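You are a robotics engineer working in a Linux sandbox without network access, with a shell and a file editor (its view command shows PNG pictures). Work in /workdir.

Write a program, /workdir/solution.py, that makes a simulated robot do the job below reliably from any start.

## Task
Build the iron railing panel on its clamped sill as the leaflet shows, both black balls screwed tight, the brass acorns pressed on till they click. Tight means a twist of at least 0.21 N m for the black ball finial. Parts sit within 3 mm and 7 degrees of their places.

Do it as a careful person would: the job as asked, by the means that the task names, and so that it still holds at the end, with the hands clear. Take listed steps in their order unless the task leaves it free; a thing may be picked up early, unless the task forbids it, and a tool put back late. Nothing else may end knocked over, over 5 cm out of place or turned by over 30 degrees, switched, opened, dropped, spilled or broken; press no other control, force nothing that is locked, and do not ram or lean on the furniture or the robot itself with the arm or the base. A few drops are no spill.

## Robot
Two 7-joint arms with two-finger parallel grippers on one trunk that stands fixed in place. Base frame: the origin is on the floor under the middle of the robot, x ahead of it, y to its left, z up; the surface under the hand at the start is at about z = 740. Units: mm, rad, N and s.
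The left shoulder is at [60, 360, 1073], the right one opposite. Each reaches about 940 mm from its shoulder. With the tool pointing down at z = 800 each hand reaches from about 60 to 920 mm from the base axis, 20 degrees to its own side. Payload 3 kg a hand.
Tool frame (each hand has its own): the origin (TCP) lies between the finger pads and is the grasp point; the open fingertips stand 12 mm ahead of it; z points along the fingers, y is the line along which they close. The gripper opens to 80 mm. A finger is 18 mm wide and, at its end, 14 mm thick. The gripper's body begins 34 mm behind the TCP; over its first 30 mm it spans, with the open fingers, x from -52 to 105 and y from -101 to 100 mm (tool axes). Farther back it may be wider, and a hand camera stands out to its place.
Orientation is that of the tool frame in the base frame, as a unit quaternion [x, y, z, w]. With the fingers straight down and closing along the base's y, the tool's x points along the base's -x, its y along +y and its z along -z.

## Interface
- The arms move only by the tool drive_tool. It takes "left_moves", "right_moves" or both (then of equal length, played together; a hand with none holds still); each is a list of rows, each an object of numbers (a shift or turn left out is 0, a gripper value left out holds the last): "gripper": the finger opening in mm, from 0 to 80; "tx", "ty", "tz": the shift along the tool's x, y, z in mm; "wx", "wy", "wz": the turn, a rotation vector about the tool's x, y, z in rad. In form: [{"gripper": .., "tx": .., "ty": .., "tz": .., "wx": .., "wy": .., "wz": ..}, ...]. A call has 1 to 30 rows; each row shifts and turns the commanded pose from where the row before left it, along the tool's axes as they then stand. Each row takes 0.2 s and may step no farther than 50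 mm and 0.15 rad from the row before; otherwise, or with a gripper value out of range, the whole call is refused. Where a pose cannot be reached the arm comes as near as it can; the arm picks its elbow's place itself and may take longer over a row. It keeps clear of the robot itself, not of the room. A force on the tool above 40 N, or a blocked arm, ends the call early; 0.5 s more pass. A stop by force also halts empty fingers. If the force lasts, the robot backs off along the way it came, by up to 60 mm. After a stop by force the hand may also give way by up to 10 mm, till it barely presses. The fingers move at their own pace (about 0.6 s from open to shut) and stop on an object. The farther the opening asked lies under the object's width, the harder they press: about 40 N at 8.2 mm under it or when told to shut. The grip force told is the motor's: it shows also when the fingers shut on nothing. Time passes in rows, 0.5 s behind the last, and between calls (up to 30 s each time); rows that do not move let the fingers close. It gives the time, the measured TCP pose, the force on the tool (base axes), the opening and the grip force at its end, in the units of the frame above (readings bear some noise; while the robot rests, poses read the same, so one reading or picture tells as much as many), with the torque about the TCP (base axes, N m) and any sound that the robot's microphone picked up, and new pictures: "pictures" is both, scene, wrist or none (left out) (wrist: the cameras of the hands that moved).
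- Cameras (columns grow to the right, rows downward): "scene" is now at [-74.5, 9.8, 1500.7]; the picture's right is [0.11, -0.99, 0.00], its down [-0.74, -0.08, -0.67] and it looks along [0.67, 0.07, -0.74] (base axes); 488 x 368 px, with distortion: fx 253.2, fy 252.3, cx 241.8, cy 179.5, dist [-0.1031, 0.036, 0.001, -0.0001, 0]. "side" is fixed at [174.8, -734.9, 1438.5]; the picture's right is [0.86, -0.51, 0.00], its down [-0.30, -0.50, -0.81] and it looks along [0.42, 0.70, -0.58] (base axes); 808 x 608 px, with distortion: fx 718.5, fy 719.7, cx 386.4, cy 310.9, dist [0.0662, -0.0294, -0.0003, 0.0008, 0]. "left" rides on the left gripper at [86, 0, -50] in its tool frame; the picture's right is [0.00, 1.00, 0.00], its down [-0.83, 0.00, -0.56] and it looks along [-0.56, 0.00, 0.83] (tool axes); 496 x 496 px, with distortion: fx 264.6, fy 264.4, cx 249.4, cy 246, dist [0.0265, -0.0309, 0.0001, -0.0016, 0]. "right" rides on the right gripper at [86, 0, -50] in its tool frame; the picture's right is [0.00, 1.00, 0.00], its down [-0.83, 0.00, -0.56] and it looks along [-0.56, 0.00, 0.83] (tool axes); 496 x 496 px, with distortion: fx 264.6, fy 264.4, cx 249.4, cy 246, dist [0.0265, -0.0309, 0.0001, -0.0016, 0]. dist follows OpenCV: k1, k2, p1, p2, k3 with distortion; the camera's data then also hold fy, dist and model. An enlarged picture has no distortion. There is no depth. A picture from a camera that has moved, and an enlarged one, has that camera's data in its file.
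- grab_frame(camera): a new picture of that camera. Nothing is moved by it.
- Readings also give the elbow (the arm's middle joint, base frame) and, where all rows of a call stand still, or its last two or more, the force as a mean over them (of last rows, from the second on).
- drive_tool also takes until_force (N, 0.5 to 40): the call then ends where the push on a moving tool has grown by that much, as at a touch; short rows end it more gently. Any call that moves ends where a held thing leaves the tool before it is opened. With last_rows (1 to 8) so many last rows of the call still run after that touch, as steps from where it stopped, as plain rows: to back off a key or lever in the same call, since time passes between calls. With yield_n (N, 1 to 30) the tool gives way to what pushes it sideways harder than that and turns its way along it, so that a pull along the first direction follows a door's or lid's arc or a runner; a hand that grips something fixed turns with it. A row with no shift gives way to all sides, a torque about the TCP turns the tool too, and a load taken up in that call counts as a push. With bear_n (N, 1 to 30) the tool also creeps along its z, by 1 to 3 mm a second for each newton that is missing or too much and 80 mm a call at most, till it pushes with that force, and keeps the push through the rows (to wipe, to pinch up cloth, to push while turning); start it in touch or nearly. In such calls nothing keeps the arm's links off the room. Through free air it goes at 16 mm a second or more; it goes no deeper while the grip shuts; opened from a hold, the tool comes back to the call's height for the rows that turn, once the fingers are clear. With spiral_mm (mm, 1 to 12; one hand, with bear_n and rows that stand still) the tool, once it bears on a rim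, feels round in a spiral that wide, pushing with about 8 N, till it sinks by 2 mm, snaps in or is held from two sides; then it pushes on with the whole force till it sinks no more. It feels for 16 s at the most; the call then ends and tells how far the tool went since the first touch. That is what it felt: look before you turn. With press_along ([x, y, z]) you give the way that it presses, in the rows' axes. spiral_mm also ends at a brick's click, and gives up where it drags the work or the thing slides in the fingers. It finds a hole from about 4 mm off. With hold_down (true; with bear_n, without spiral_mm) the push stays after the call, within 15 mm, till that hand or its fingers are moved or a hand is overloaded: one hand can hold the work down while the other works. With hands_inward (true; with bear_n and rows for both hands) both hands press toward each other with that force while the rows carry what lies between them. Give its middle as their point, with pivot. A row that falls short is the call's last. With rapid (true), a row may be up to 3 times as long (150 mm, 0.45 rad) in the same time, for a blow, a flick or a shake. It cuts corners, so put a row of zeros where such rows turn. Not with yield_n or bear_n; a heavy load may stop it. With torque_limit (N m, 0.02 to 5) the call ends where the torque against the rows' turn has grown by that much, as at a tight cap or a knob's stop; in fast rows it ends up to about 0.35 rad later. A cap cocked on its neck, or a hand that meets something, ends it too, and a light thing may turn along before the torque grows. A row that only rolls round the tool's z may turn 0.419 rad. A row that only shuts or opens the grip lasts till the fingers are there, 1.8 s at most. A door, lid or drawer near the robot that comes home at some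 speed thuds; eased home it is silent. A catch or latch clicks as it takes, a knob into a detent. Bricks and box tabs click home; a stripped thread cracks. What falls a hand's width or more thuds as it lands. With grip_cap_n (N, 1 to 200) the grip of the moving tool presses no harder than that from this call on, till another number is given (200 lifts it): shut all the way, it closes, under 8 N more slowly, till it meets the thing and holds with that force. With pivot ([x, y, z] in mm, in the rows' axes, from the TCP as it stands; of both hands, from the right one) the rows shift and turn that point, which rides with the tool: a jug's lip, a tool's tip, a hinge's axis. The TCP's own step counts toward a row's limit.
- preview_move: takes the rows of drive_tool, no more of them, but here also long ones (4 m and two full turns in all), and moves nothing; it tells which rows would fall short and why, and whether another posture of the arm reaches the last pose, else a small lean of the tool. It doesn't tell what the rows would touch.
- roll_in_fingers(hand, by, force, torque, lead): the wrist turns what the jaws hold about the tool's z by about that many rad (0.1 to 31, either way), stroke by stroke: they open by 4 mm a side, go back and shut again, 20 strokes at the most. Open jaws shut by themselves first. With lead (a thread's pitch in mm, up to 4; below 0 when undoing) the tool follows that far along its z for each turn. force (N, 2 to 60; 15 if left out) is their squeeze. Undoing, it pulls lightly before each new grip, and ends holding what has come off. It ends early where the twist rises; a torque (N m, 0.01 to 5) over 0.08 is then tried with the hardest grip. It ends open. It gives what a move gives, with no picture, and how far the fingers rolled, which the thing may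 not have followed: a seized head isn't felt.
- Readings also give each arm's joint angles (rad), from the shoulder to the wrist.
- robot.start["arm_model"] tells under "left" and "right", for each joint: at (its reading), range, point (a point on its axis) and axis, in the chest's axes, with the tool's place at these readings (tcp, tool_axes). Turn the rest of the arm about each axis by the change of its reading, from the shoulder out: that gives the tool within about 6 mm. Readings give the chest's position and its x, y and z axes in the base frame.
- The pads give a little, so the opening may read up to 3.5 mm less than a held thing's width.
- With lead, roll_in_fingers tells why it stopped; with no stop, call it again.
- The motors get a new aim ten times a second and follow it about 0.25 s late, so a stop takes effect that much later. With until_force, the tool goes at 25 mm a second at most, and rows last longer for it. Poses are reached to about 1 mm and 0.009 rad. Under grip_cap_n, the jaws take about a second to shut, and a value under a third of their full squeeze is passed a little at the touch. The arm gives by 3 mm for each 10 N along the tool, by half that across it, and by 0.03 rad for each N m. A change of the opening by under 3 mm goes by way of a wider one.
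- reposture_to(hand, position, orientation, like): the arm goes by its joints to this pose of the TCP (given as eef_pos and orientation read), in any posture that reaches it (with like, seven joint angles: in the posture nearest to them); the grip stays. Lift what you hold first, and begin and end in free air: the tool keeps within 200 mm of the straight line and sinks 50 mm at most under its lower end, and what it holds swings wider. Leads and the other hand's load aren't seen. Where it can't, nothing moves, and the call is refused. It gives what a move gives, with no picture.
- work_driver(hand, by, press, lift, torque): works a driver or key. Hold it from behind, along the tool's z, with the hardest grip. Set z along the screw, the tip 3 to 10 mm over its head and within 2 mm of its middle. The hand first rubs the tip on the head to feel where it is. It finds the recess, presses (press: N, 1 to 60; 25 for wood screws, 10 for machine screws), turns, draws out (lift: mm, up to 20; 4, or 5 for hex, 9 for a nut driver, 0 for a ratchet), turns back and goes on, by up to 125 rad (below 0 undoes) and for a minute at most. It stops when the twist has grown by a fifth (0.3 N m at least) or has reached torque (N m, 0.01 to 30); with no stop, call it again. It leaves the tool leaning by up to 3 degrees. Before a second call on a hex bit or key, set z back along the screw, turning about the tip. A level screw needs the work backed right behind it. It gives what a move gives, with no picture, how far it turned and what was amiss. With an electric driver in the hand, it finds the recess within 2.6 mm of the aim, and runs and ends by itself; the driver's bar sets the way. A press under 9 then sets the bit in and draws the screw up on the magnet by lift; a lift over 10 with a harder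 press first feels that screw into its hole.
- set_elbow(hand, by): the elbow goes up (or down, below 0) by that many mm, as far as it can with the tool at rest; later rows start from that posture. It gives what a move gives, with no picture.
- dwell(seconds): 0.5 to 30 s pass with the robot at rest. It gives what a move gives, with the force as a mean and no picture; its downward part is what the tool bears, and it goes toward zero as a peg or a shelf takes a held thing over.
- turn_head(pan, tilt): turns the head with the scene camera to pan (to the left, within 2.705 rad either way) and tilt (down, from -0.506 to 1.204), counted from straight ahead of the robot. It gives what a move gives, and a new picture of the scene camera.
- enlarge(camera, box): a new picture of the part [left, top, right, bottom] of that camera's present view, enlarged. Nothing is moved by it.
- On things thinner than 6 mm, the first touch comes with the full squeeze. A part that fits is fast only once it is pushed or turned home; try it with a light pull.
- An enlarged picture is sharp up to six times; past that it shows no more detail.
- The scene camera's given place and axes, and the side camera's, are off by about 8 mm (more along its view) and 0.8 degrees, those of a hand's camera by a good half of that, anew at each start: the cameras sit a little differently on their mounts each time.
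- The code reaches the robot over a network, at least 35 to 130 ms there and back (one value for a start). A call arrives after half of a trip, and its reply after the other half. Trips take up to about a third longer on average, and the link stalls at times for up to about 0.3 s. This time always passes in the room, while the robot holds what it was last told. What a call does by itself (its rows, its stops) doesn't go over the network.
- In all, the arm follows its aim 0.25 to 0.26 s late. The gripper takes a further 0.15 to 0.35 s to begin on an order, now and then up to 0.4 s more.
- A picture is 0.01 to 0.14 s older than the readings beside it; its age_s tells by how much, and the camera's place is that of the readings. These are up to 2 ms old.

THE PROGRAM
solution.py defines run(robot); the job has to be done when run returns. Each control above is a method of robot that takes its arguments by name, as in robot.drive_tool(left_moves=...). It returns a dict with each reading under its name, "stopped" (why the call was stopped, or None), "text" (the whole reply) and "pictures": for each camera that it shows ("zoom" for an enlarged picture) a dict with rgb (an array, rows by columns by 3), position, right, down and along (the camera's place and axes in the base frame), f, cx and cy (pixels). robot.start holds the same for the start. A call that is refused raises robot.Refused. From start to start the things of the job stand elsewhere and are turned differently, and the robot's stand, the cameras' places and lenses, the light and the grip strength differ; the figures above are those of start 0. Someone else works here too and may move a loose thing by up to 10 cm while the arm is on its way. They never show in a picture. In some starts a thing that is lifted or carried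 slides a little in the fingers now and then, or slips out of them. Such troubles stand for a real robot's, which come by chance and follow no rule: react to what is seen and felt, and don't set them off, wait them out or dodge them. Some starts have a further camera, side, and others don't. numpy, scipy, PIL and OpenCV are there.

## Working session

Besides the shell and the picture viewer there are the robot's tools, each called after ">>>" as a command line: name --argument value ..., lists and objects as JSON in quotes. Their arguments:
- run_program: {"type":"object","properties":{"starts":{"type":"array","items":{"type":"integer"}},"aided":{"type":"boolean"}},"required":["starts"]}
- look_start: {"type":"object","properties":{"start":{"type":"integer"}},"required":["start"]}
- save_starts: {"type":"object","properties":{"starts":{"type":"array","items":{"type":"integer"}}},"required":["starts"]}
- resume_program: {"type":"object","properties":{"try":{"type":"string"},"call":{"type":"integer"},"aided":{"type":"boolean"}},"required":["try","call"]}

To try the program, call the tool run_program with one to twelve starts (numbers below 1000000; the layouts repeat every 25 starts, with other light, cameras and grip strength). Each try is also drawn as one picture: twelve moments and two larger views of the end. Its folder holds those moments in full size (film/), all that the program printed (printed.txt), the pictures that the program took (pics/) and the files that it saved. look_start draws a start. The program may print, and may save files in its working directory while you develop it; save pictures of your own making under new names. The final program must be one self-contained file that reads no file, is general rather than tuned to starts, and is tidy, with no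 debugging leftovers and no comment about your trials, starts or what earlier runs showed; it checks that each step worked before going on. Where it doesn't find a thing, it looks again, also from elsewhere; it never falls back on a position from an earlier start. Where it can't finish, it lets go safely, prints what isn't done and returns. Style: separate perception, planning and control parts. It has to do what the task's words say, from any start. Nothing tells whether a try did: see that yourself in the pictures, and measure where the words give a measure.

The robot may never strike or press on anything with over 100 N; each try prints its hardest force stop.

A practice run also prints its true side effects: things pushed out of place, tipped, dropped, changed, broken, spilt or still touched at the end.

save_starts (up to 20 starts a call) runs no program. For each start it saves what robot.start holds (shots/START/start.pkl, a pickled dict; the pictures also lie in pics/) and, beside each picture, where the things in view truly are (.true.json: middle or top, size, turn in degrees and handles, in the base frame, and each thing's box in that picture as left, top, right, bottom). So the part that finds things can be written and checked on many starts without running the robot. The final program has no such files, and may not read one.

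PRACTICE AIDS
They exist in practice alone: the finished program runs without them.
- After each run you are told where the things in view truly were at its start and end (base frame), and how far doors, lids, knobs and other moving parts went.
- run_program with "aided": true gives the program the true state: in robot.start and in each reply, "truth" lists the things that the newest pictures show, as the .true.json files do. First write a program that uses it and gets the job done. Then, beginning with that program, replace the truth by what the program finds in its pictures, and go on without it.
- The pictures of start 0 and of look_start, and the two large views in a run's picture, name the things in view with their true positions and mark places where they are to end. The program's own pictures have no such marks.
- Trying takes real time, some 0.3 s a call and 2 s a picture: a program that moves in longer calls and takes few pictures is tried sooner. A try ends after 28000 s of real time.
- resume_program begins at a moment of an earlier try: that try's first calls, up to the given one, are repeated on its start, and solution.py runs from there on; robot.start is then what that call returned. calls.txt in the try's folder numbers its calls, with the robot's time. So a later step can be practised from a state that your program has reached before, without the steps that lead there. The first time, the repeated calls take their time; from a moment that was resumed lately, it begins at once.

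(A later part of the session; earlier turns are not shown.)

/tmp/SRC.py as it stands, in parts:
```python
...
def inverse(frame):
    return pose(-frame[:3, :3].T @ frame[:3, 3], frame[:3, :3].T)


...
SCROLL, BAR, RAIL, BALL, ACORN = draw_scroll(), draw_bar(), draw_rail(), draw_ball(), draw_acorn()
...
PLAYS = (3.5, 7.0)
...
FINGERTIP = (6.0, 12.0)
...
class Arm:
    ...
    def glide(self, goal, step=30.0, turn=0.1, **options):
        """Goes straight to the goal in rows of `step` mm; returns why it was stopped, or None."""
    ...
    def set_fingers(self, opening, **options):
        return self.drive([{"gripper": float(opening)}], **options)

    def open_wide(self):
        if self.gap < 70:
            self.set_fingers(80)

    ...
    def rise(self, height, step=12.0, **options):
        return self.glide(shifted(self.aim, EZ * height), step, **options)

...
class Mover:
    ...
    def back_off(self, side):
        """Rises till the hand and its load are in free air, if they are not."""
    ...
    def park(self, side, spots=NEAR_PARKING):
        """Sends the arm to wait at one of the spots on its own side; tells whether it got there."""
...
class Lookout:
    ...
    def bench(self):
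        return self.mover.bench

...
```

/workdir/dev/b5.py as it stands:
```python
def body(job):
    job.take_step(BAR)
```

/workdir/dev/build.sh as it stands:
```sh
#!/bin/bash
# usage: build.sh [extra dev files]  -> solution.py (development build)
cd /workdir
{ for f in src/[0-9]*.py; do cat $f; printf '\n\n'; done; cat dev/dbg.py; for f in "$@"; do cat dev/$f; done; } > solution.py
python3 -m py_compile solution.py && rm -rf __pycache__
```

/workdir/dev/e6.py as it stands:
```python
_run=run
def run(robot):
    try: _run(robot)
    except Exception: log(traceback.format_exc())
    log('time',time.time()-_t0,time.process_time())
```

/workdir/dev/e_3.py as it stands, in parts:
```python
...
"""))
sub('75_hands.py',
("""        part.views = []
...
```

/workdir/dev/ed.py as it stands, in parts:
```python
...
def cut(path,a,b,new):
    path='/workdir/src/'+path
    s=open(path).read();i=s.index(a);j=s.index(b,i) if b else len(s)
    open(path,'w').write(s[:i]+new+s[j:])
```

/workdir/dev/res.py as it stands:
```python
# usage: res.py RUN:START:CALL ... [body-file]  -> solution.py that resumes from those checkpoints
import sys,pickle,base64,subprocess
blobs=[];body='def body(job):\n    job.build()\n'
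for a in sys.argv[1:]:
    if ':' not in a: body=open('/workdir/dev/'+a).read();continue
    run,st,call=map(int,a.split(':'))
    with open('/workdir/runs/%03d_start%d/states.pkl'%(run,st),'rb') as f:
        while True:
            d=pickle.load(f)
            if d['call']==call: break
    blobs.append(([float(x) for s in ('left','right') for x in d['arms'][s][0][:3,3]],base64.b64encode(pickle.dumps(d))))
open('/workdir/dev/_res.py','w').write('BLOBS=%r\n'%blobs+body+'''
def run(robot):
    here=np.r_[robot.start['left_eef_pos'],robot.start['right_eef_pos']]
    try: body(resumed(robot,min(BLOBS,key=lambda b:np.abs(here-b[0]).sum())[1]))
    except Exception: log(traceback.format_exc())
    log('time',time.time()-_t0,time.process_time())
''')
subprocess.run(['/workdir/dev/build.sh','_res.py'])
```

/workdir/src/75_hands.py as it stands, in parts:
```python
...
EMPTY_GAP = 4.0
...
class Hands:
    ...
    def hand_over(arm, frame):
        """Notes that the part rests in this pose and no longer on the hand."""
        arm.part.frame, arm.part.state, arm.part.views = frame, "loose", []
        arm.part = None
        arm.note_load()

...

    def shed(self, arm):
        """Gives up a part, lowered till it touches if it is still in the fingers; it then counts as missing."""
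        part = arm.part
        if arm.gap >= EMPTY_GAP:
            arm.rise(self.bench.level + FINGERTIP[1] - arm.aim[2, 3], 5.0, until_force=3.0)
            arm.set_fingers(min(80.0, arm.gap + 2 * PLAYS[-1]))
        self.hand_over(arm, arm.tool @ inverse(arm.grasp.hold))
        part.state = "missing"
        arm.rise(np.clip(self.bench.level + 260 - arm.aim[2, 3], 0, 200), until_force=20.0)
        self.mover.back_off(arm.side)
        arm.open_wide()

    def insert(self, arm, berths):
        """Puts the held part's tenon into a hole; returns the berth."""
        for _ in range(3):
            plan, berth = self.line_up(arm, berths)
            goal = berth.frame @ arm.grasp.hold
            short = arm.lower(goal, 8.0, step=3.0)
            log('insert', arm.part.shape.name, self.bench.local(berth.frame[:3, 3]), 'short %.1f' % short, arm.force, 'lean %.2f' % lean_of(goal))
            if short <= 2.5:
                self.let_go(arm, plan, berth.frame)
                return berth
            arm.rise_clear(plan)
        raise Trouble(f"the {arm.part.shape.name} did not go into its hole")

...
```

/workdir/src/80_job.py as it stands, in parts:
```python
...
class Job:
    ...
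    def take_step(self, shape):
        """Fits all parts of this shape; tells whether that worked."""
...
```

```bash
cd /workdir/dev; cat > /tmp/edit3.py <<'E'
from ed import sub,cut
cut('75_hands.py','    def shed(self, arm):','    def insert(self','''    def shed(self, arm):
        """Gives up a part, lowered till it touches if it is still in the fingers; it then counts as missing."""
        part, top, held = arm.part, arm.aim, arm.gap >= EMPTY_GAP
        if held:
            arm.rise(self.bench.level + FINGERTIP[1] - top[2, 3], 5.0, until_force=3.0)
            arm.set_fingers(min(80.0, arm.gap + 2 * PLAYS[-1]))
        self.hand_over(arm, arm.tool @ inverse(arm.grasp.hold))
        part.state = "missing"
        if held:
            arm.glide(top, 12.0, until_force=20.0)
        self.mover.back_off(arm.side)
        arm.open_wide()

''')
E
PYTHONPATH=. python3 /tmp/edit3.py; python3 res.py 41:186:383 b5.py
```

```text
(no output)
```

>>> resume_program --try "041_start186" --call 383

```text
start 186: the program ran to its end; ended at 883 s after 170 calls; force stops 0; side effects: none; picture: runs/042_start186/film.png
truly, at the start (base frame, mm): twisted bar middle [605.0, 415.0, 835.0], turned -90.0 degrees; twisted bar middle [605.0, 355.0, 835.0], turned -90.0 degrees; twisted bar middle [605.0, 295.0, 835.0], turned -90.0 degrees; plain end post middle [505.0, 385.0, 834.0], turned -90.0 degrees; plain end post middle [505.0, 325.0, 834.0], turned -90.0 degrees; heart scroll middle [490.0, -464.0, 748.0], turned -160.0 degrees; heart scroll middle [696.0, -121.0, 748.0], turned -78.0 degrees; heart scroll middle [702.0, -230.0, 748.0], turned 67.0 degrees; heart scroll middle [468.0, -276.0, 748.0], turned -167.0 degrees; punched top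 rail middle [468.0, 27.0, 744.0], turned -90.0 degrees; black ball finial middle [394.0, 76.0, 759.0], turned 141.0 degrees; black ball finial middle [646.0, 117.0, 759.0], turned 69.0 degrees; brass acorn finial middle [713.0, -13.0, 761.0], turned -51.0 degrees; brass acorn finial middle [396.0, -185.0, 761.0], turned 65.0 degrees; brass acorn finial middle [573.0, -473.0, 761.0], turned 37.0 degrees; leaflet middle [876.0, 105.0, 873.0], turned -83.0 degrees
truly, at the end (base frame, mm): twisted bar middle [565.0, 95.0, 836.0], turned 180.0 degrees; twisted bar middle [565.0, 20.0, 836.0], turned -90.0 degrees; twisted bar middle [565.0, -55.0, 836.0], turned -90.0 degrees; plain end post middle [505.0, 385.0, 834.0], turned -90.0 degrees; plain end post middle [505.0, 325.0, 834.0], turned -90.0 degrees; heart scroll middle [565.0, -18.0, 793.0], turned 90.0 degrees; heart scroll middle [565.0, -92.0, 793.0], turned -90.0 degrees; heart scroll middle [565.0, 133.0, 793.0], turned 90.0 degrees; heart scroll middle [565.0, 57.0, 793.0], turned -90.0 degrees; punched top rail middle [574.0, 519.0, 744.0], turned 0.0 degrees; black ball finial middle [394.0, 76.0, 759.0], turned 141.0 degrees; black ball finial middle [725.0, 394.0, 759.0], turned 97.0 degrees; brass acorn finial middle [713.0, -13.0, 761.0], turned -51.0 degrees; brass acorn finial middle [396.0, -185.0, 761.0], turned 65.0 degrees; brass acorn finial middle [573.0, -473.0, 761.0], turned 37.0 degrees; leaflet middle [876.0, 105.0, 873.0], turned -83.0 degrees
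Setback: the bar has slipped in the left hand.
```

```bash
cd /workdir; cut -c1-200 runs/042_start186/out.txt; cat > dev/b6.py <<'E'
def body(job):
    job.fumbles = 0
    arm = job.arms['left']
    arm.part.frame = arm.tool @ inverse(arm.grasp.hold)
    job.mover.park('left')
    job.fumbles = 6
    job.take_step(BAR)
E
cd dev; python3 res.py 41:186:390 b6.py
```

```text
held bar [0, 1] 0.41 0.92 slide [-1.21 -0.42  7.14] turn [-3.68  0.05 -0.01]
held bar [2, 3] 0.39 0.91 slide [ 0.25 -0.07 -0.13] turn [-0.78 -1.42  0.  ]
insert bar [ 40.06 274.95  28.  ] short -0.5 [-0.3  0.7  3.2] lean 0.01
-- call 399 t 631.3 real 298 cpu 2
-- call 399 t 631.3 real 303 cpu 6
inspect bar [4, 5] 0.81 0.91 [ 40.64 275.13  94.52] (0.7680430521831583, 0.0)
transfer bar [ 40.64 275.13  94.52] -> seat [ 0.  -0.  28.8] left width 14 cost 0.42 leans 0.00 0.00
still there bar 6 0.95 0.98 0.3
  above -0.1
grip bar left short -1.0 gap 13.8 of 14.0 [ 0.3  0.7 -0.5] lean 0.00
held bar [7, 8] 0.43 0.93 slide [ 0.68 -0.08  0.6 ] turn [ 1.94 -1.7   0.  ]
insert bar [ -0.  -75.   28.8] short -0.7 [ 0.1 -0.8  3.1] lean 0.00
seated? bar [9, 10] 0.41 0.95 [ 0.5  -0.26 -0.29] lean 0.001
-- call 438 t 699.8 real 340 cpu 8
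inspect bar [11, 12] 1.00 0.89 [ 40.5  335.17  94.4 ] (0.3710367788021225, 0.0)
transfer bar [ 40.5  335.17  94.4 ] -> seat [ 0.  -0.  28.8] left width 14 cost 0.39 leans 0.00 0.00
still there bar 13 0.87 0.92 0.3
  above -1.8
grip bar left short -0.8 gap 14.0 of 14.0 [ 0.4 -1.   0.2] lean 0.00
held bar [14, 15, 16] 0.37 0.90 slide [-0.6  -0.33 -0.09] turn [ 1.04  3.44 -0.  ]
insert bar [ 0.  -0.  28.8] short -0.2 [-1.1  0.7 -1.7] lean 0.01
seated? bar [17, 18] 0.38 0.95 [ 0.4  -0.29 -0.45] lean 0.002
-- call 480 t 768.4 real 382 cpu 12
inspect bar [19, 20] 0.98 0.94 [ 40.61 394.97  94.38] (0.3639104800871837, 0.0)
transfer bar [ 40.61 394.97  94.38] -> seat [ 0.  75.  28.8] left width 14 cost 0.27 leans 0.00 0.00
still there bar 21 1.00 0.91 0.3
  above -0.5
grip bar left short -0.1 gap 13.7 of 14.0 [ 0.7 -0.8  1.3] lean 0.00
TROUBLE the bar has slipped in the left hand 497 
-- call 497 t 793.5 real 396 cpu 13
held bar [22, 23] 0.62 0.87 slide [-0.23 -0.52 11.07] turn [-4.63  4.92  0.01]
held bar [24, 25] 0.63 0.88 slide [ 0.3  -0.02 -0.14] turn [ 0.46 -3.15  0.01]
insert bar [ 40.06 274.95  28.  ] short -0.6 [-0.3  0.7  2.5] lean 0.01
-- call 513 t 814.8 real 412 cpu 15
inspect bar [26, 27] 0.85 0.85 [ 39.75 275.47  94.53] (0.7657254471840913, 0.0)
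transfer bar [ 39.75 275.47  94.53] -> seat [ 0.  75.  28.8] left width 14 cost 0.50 leans 0.00 0.00
still there bar 28 1.00 0.90 0.1
  above -0.8
grip bar left short -1.2 gap 13.8 of 14.0 [ 0.4 -0.1 -0.5] lean 0.00
held bar [29, 30] 0.38 0.92 slide [-0.92 -0.21  0.16] turn [4.35 8.99 0.01]
insert bar [ 0.  75.  28.8] short -0.7 [-1.3  0.8  5.1] lean 0.01
seated? bar [31, 32] 0.39 0.95 [ 1.55 -0.75 -0.29] lean 0.006
-- call 553 t 882.6 real 461 cpu 17
time 460.98608231544495 17.188668239
```

>>> resume_program --try "041_start186" --call 390

```text
start 186: the program ran to its end; ended at 1035 s after 279 calls; force stops 0; side effects: none; picture: runs/043_start186/film.png
truly, at the start (base frame, mm): twisted bar middle [605.0, 415.0, 835.0], turned -90.0 degrees; twisted bar middle [605.0, 355.0, 835.0], turned -90.0 degrees; twisted bar middle [605.0, 295.0, 835.0], turned -90.0 degrees; plain end post middle [505.0, 385.0, 834.0], turned -90.0 degrees; plain end post middle [505.0, 325.0, 834.0], turned -90.0 degrees; heart scroll middle [490.0, -464.0, 748.0], turned -160.0 degrees; heart scroll middle [696.0, -121.0, 748.0], turned -78.0 degrees; heart scroll middle [702.0, -230.0, 748.0], turned 67.0 degrees; heart scroll middle [468.0, -276.0, 748.0], turned -167.0 degrees; punched top rail middle [468.0, 27.0, 744.0], turned -90.0 degrees; black ball finial middle [394.0, 76.0, 759.0], turned 141.0 degrees; black ball finial middle [646.0, 117.0, 759.0], turned 69.0 degrees; brass acorn finial middle [713.0, -13.0, 761.0], turned -51.0 degrees; brass acorn finial middle [396.0, -185.0, 761.0], turned 65.0 degrees; brass acorn finial middle [573.0, -473.0, 761.0], turned 37.0 degrees; leaflet middle [876.0, 105.0, 873.0], turned -83.0 degrees
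truly, at the end (base frame, mm): twisted bar middle [565.0, 20.0, 836.0], turned -90.0 degrees; twisted bar middle [565.0, -55.0, 836.0], turned -90.0 degrees; twisted bar middle [565.0, 95.0, 836.0], turned 0.0 degrees; plain end post middle [505.0, 385.0, 834.0], turned -90.0 degrees; plain end post middle [505.0, 325.0, 834.0], turned -90.0 degrees; heart scroll middle [565.0, -18.0, 793.0], turned 90.0 degrees; heart scroll middle [565.0, -92.0, 793.0], turned -90.0 degrees; heart scroll middle [565.0, 133.0, 793.0], turned 90.0 degrees; heart scroll middle [565.0, 57.0, 793.0], turned -90.0 degrees; punched top rail middle [574.0, 519.0, 744.0], turned 0.0 degrees; black ball finial middle [394.0, 76.0, 759.0], turned 141.0 degrees; black ball finial middle [725.0, 394.0, 759.0], turned 97.0 degrees; brass acorn finial middle [713.0, -13.0, 761.0], turned -51.0 degrees; brass acorn finial middle [396.0, -185.0, 761.0], turned 65.0 degrees; brass acorn finial middle [573.0, -473.0, 761.0], turned 37.0 degrees; leaflet middle [876.0, 105.0, 873.0], turned -83.0 degrees
Setback: the next bar had to be searched for.
Setback: the next bar had to be searched for.
Setback: no free way for the right arm.
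```

```bash
cd /workdir; cut -c1-200 runs/043_start186/out.txt | grep -v "^  perch" | head -70; head -12 runs/043_start186/trace.txt | cut -c1-220
```

```text
-- call 433 t 689.0 real 87 cpu 13
-- call 433 t 689.0 real 90 cpu 16
inspect bar [12, 13] 1.00 0.85 [ 40.47 335.15  94.28] (0.48070250373696405, 0.0)
transfer bar [ 40.47 335.15  94.28] -> seat [ -0.  -75.   28.8] left width 14 cost 0.47 leans 0.00 0.00
still there bar 14 0.87 0.93 0.2
  above -0.7
grip bar left short -1.4 gap 13.7 of 14.0 [-0.8 -0.4 -0.6] lean 0.00
held bar [15, 16] 0.46 0.91 slide [ 0.69 -0.11 -0.5 ] turn [ 5.57 -9.05 -0.02]
insert bar [ -0.  -75.   28.8] short 0.2 [-1.2 -0.1  3.8] lean 0.01
seated? bar [17, 18] 0.49 0.91 [ 0.26  0.11 -0.13] lean 0.004
-- call 470 t 756.7 real 172 cpu 18
inspect bar [19, 20] 0.93 0.93 [ 40.53 394.94  94.36] (0.30790482265623337, 0.0)
transfer bar [ 40.53 394.94  94.36] -> seat [ 0.  -0.  28.8] left width 14 cost 0.33 leans 0.00 0.00
still there bar 21 1.00 0.93 0.2
  above -1.4
grip bar left short -0.4 gap 13.8 of 14.0 [-0.4  0.7  0.8] lean 0.00
held bar [22, 23] 0.43 0.89 slide [-0.71 -0.27  0.07] turn [1.91 3.16 0.01]
insert bar [ 0.  -0.  28.8] short -0.1 [-1.  -0.3  4.1] lean 0.00
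seated? bar [24, 25] 0.39 0.99 [ 1.06  0.29 -0.35] lean 0.003
-- call 507 t 817.0 real 255 cpu 20
TROUBLE the next bar had to be searched for 540 
-- call 540 t 855.8 real 300 cpu 26
  found? bar [-199.7   309.91    7.83] 0.98 0.58
TROUBLE the next bar had to be searched for 571 
-- call 571 t 893.5 real 339 cpu 27
inspect bar [46, 47, 48] 0.98 0.74 [-199.11  310.19    8.39] (0.9515997201315866, 0.27596840695830316)
transfer bar [-199.11  310.19    8.39] -> seat [ 0.  75.  28.8] right width 14 cost 3.98 leans 0.59 1.05
still there bar 49 0.82 0.85 0.2
  above -0.8
grip bar right short -0.2 gap 13.9 of 14.0 [ 0.2 -0.1 -0.5] lean 0.58
TROUBLE no free way for the right arm 616 
-- call 616 t 949.0 real 407 cpu 31
held bar [50, 51] 0.36 1.00 slide [ 0.62 -0.14  0.22] turn [-2.74  2.28 -4.76]
insert bar [ -19.88 -377.63   28.  ] short -0.3 [-0.2  0.1  0.6] lean 1.05
-- call 631 t 973.6 real 450 cpu 32
inspect bar [52, 53] 0.95 0.94 [ -20.24 -378.22   94.6 ] (0.8083383576139187, 0.0)
transfer bar [ -20.24 -378.22   94.6 ] -> seat [ 0.  75.  28.8] right width 14 cost 0.44 leans 0.00 0.00
still there bar 54 0.85 0.96 0.3
  above -0.7
grip bar right short 0.1 gap 13.9 of 14.0 [-0.5 -0.7  0.8] lean 0.00
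held bar [55, 56] 0.42 1.00 slide [0.02 0.15 0.22] turn [-1.95  0.78  0.  ]
insert bar [ 0.  75.  28.8] short -0.3 [-1.  -1.1  2.7] lean 0.00
seated? bar [57, 58] 0.42 0.99 [ 0.49  0.54 -0.37] lean 0.003
-- call 669 t 1035.0 real 531 cpu 33
time 530.793948173523 33.229334653
391 13/2.4 627.8 reposture_to {'hand': 'left'} [[454.7, 350.2, 1081.6], [-0.1, -0.6, -2.4], 7.2, 44.5]
392 21/7.8 634.4 drive_tool {'left_moves': 30, 'until_force': 3.0} [[453.6, 349.6, 929.5], [-0.6, -0.1, -2.5], 7.2, 43.5]
393 23/1.7 635.8 drive_tool {'left_moves': 30, 'until_force': 3.0} ["stopped in row 4 (left hand): the force on the tool changed by as much as was asked; the commanded pose now lies on the row's line, as far along as the
394 24/0.9 636.7 drive_tool {'left_moves': [{'gripper': 21.2}]} [[454.2, 349.3, 920.2], [-0.3, 0.0, 0.3], 21.1, 0.1]
395 29/5.6 643.8 drive_tool {'left_moves': 14, 'until_force': 20.0} [[454.0, 349.4, 1080.7], [0.0, -0.2, 0.1], 21.1, 0.0]
396 31/1.6 645.1 drive_tool {'left_moves': [{'gripper': 80.0}]} [[454.1, 349.2, 1081.6], [-0.2, 0.2, -0.4], 79.9, 0.0]
397 32/1.1 646.6 reposture_to {'hand': 'left'} [[468.4, 297.1, 1034.5], [-1.0, -0.4, 0.4], 79.9, 0.0]
398 33/0.8 647.7 dwell {'seconds': 0.5} []
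399 34/0.9 None enlarge {'camera': 'left', 'box': [59, 54, 438, 433]} ['1.30 times; it has an f, cx and cy of its own']
400 35/1.0 649.0 reposture_to {'hand': 'left'} [[491.6, 437.5, 1034.5], [-0.9, -0.1, -0.3], 79.9, 0.1]
401 36/1.0 650.1 dwell {'seconds': 0.5} []
402 37/0.8 None enlarge {'camera': 'left', 'box': [59, 55, 438, 434]} ['1.30 times; it has an f, cx and cy of its own']
```

View /workdir/runs/043_start186/film.png

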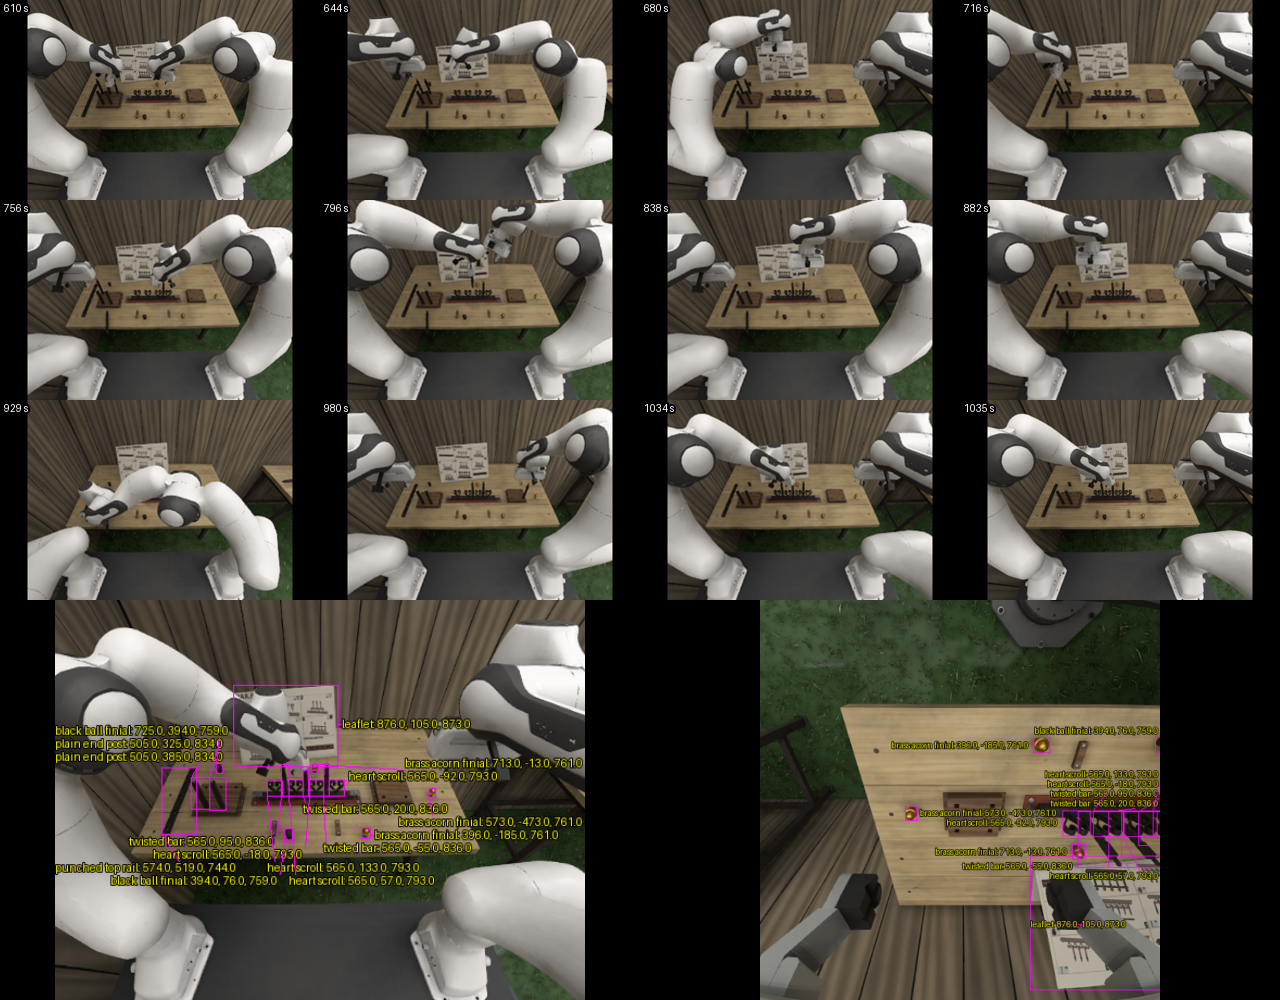

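```bash
cd /workdir; dev/build.sh e6.py; rm -rf /tmp/src_044; cp -r src /tmp/src_044; python3 dev/final.py /tmp/final_try.py
```

```text
undefined set()
unused defs set()
unused attrs set()
1526 122 FOOTPRINTS = {"rail": (0, 0, -155, 155, 0, 30, 14), "bar": (-60, 60, 0, 0, 0, 30, 30), "post": (-60, 60, 0, 0, 0, 30, 30)}
3174 lines
```

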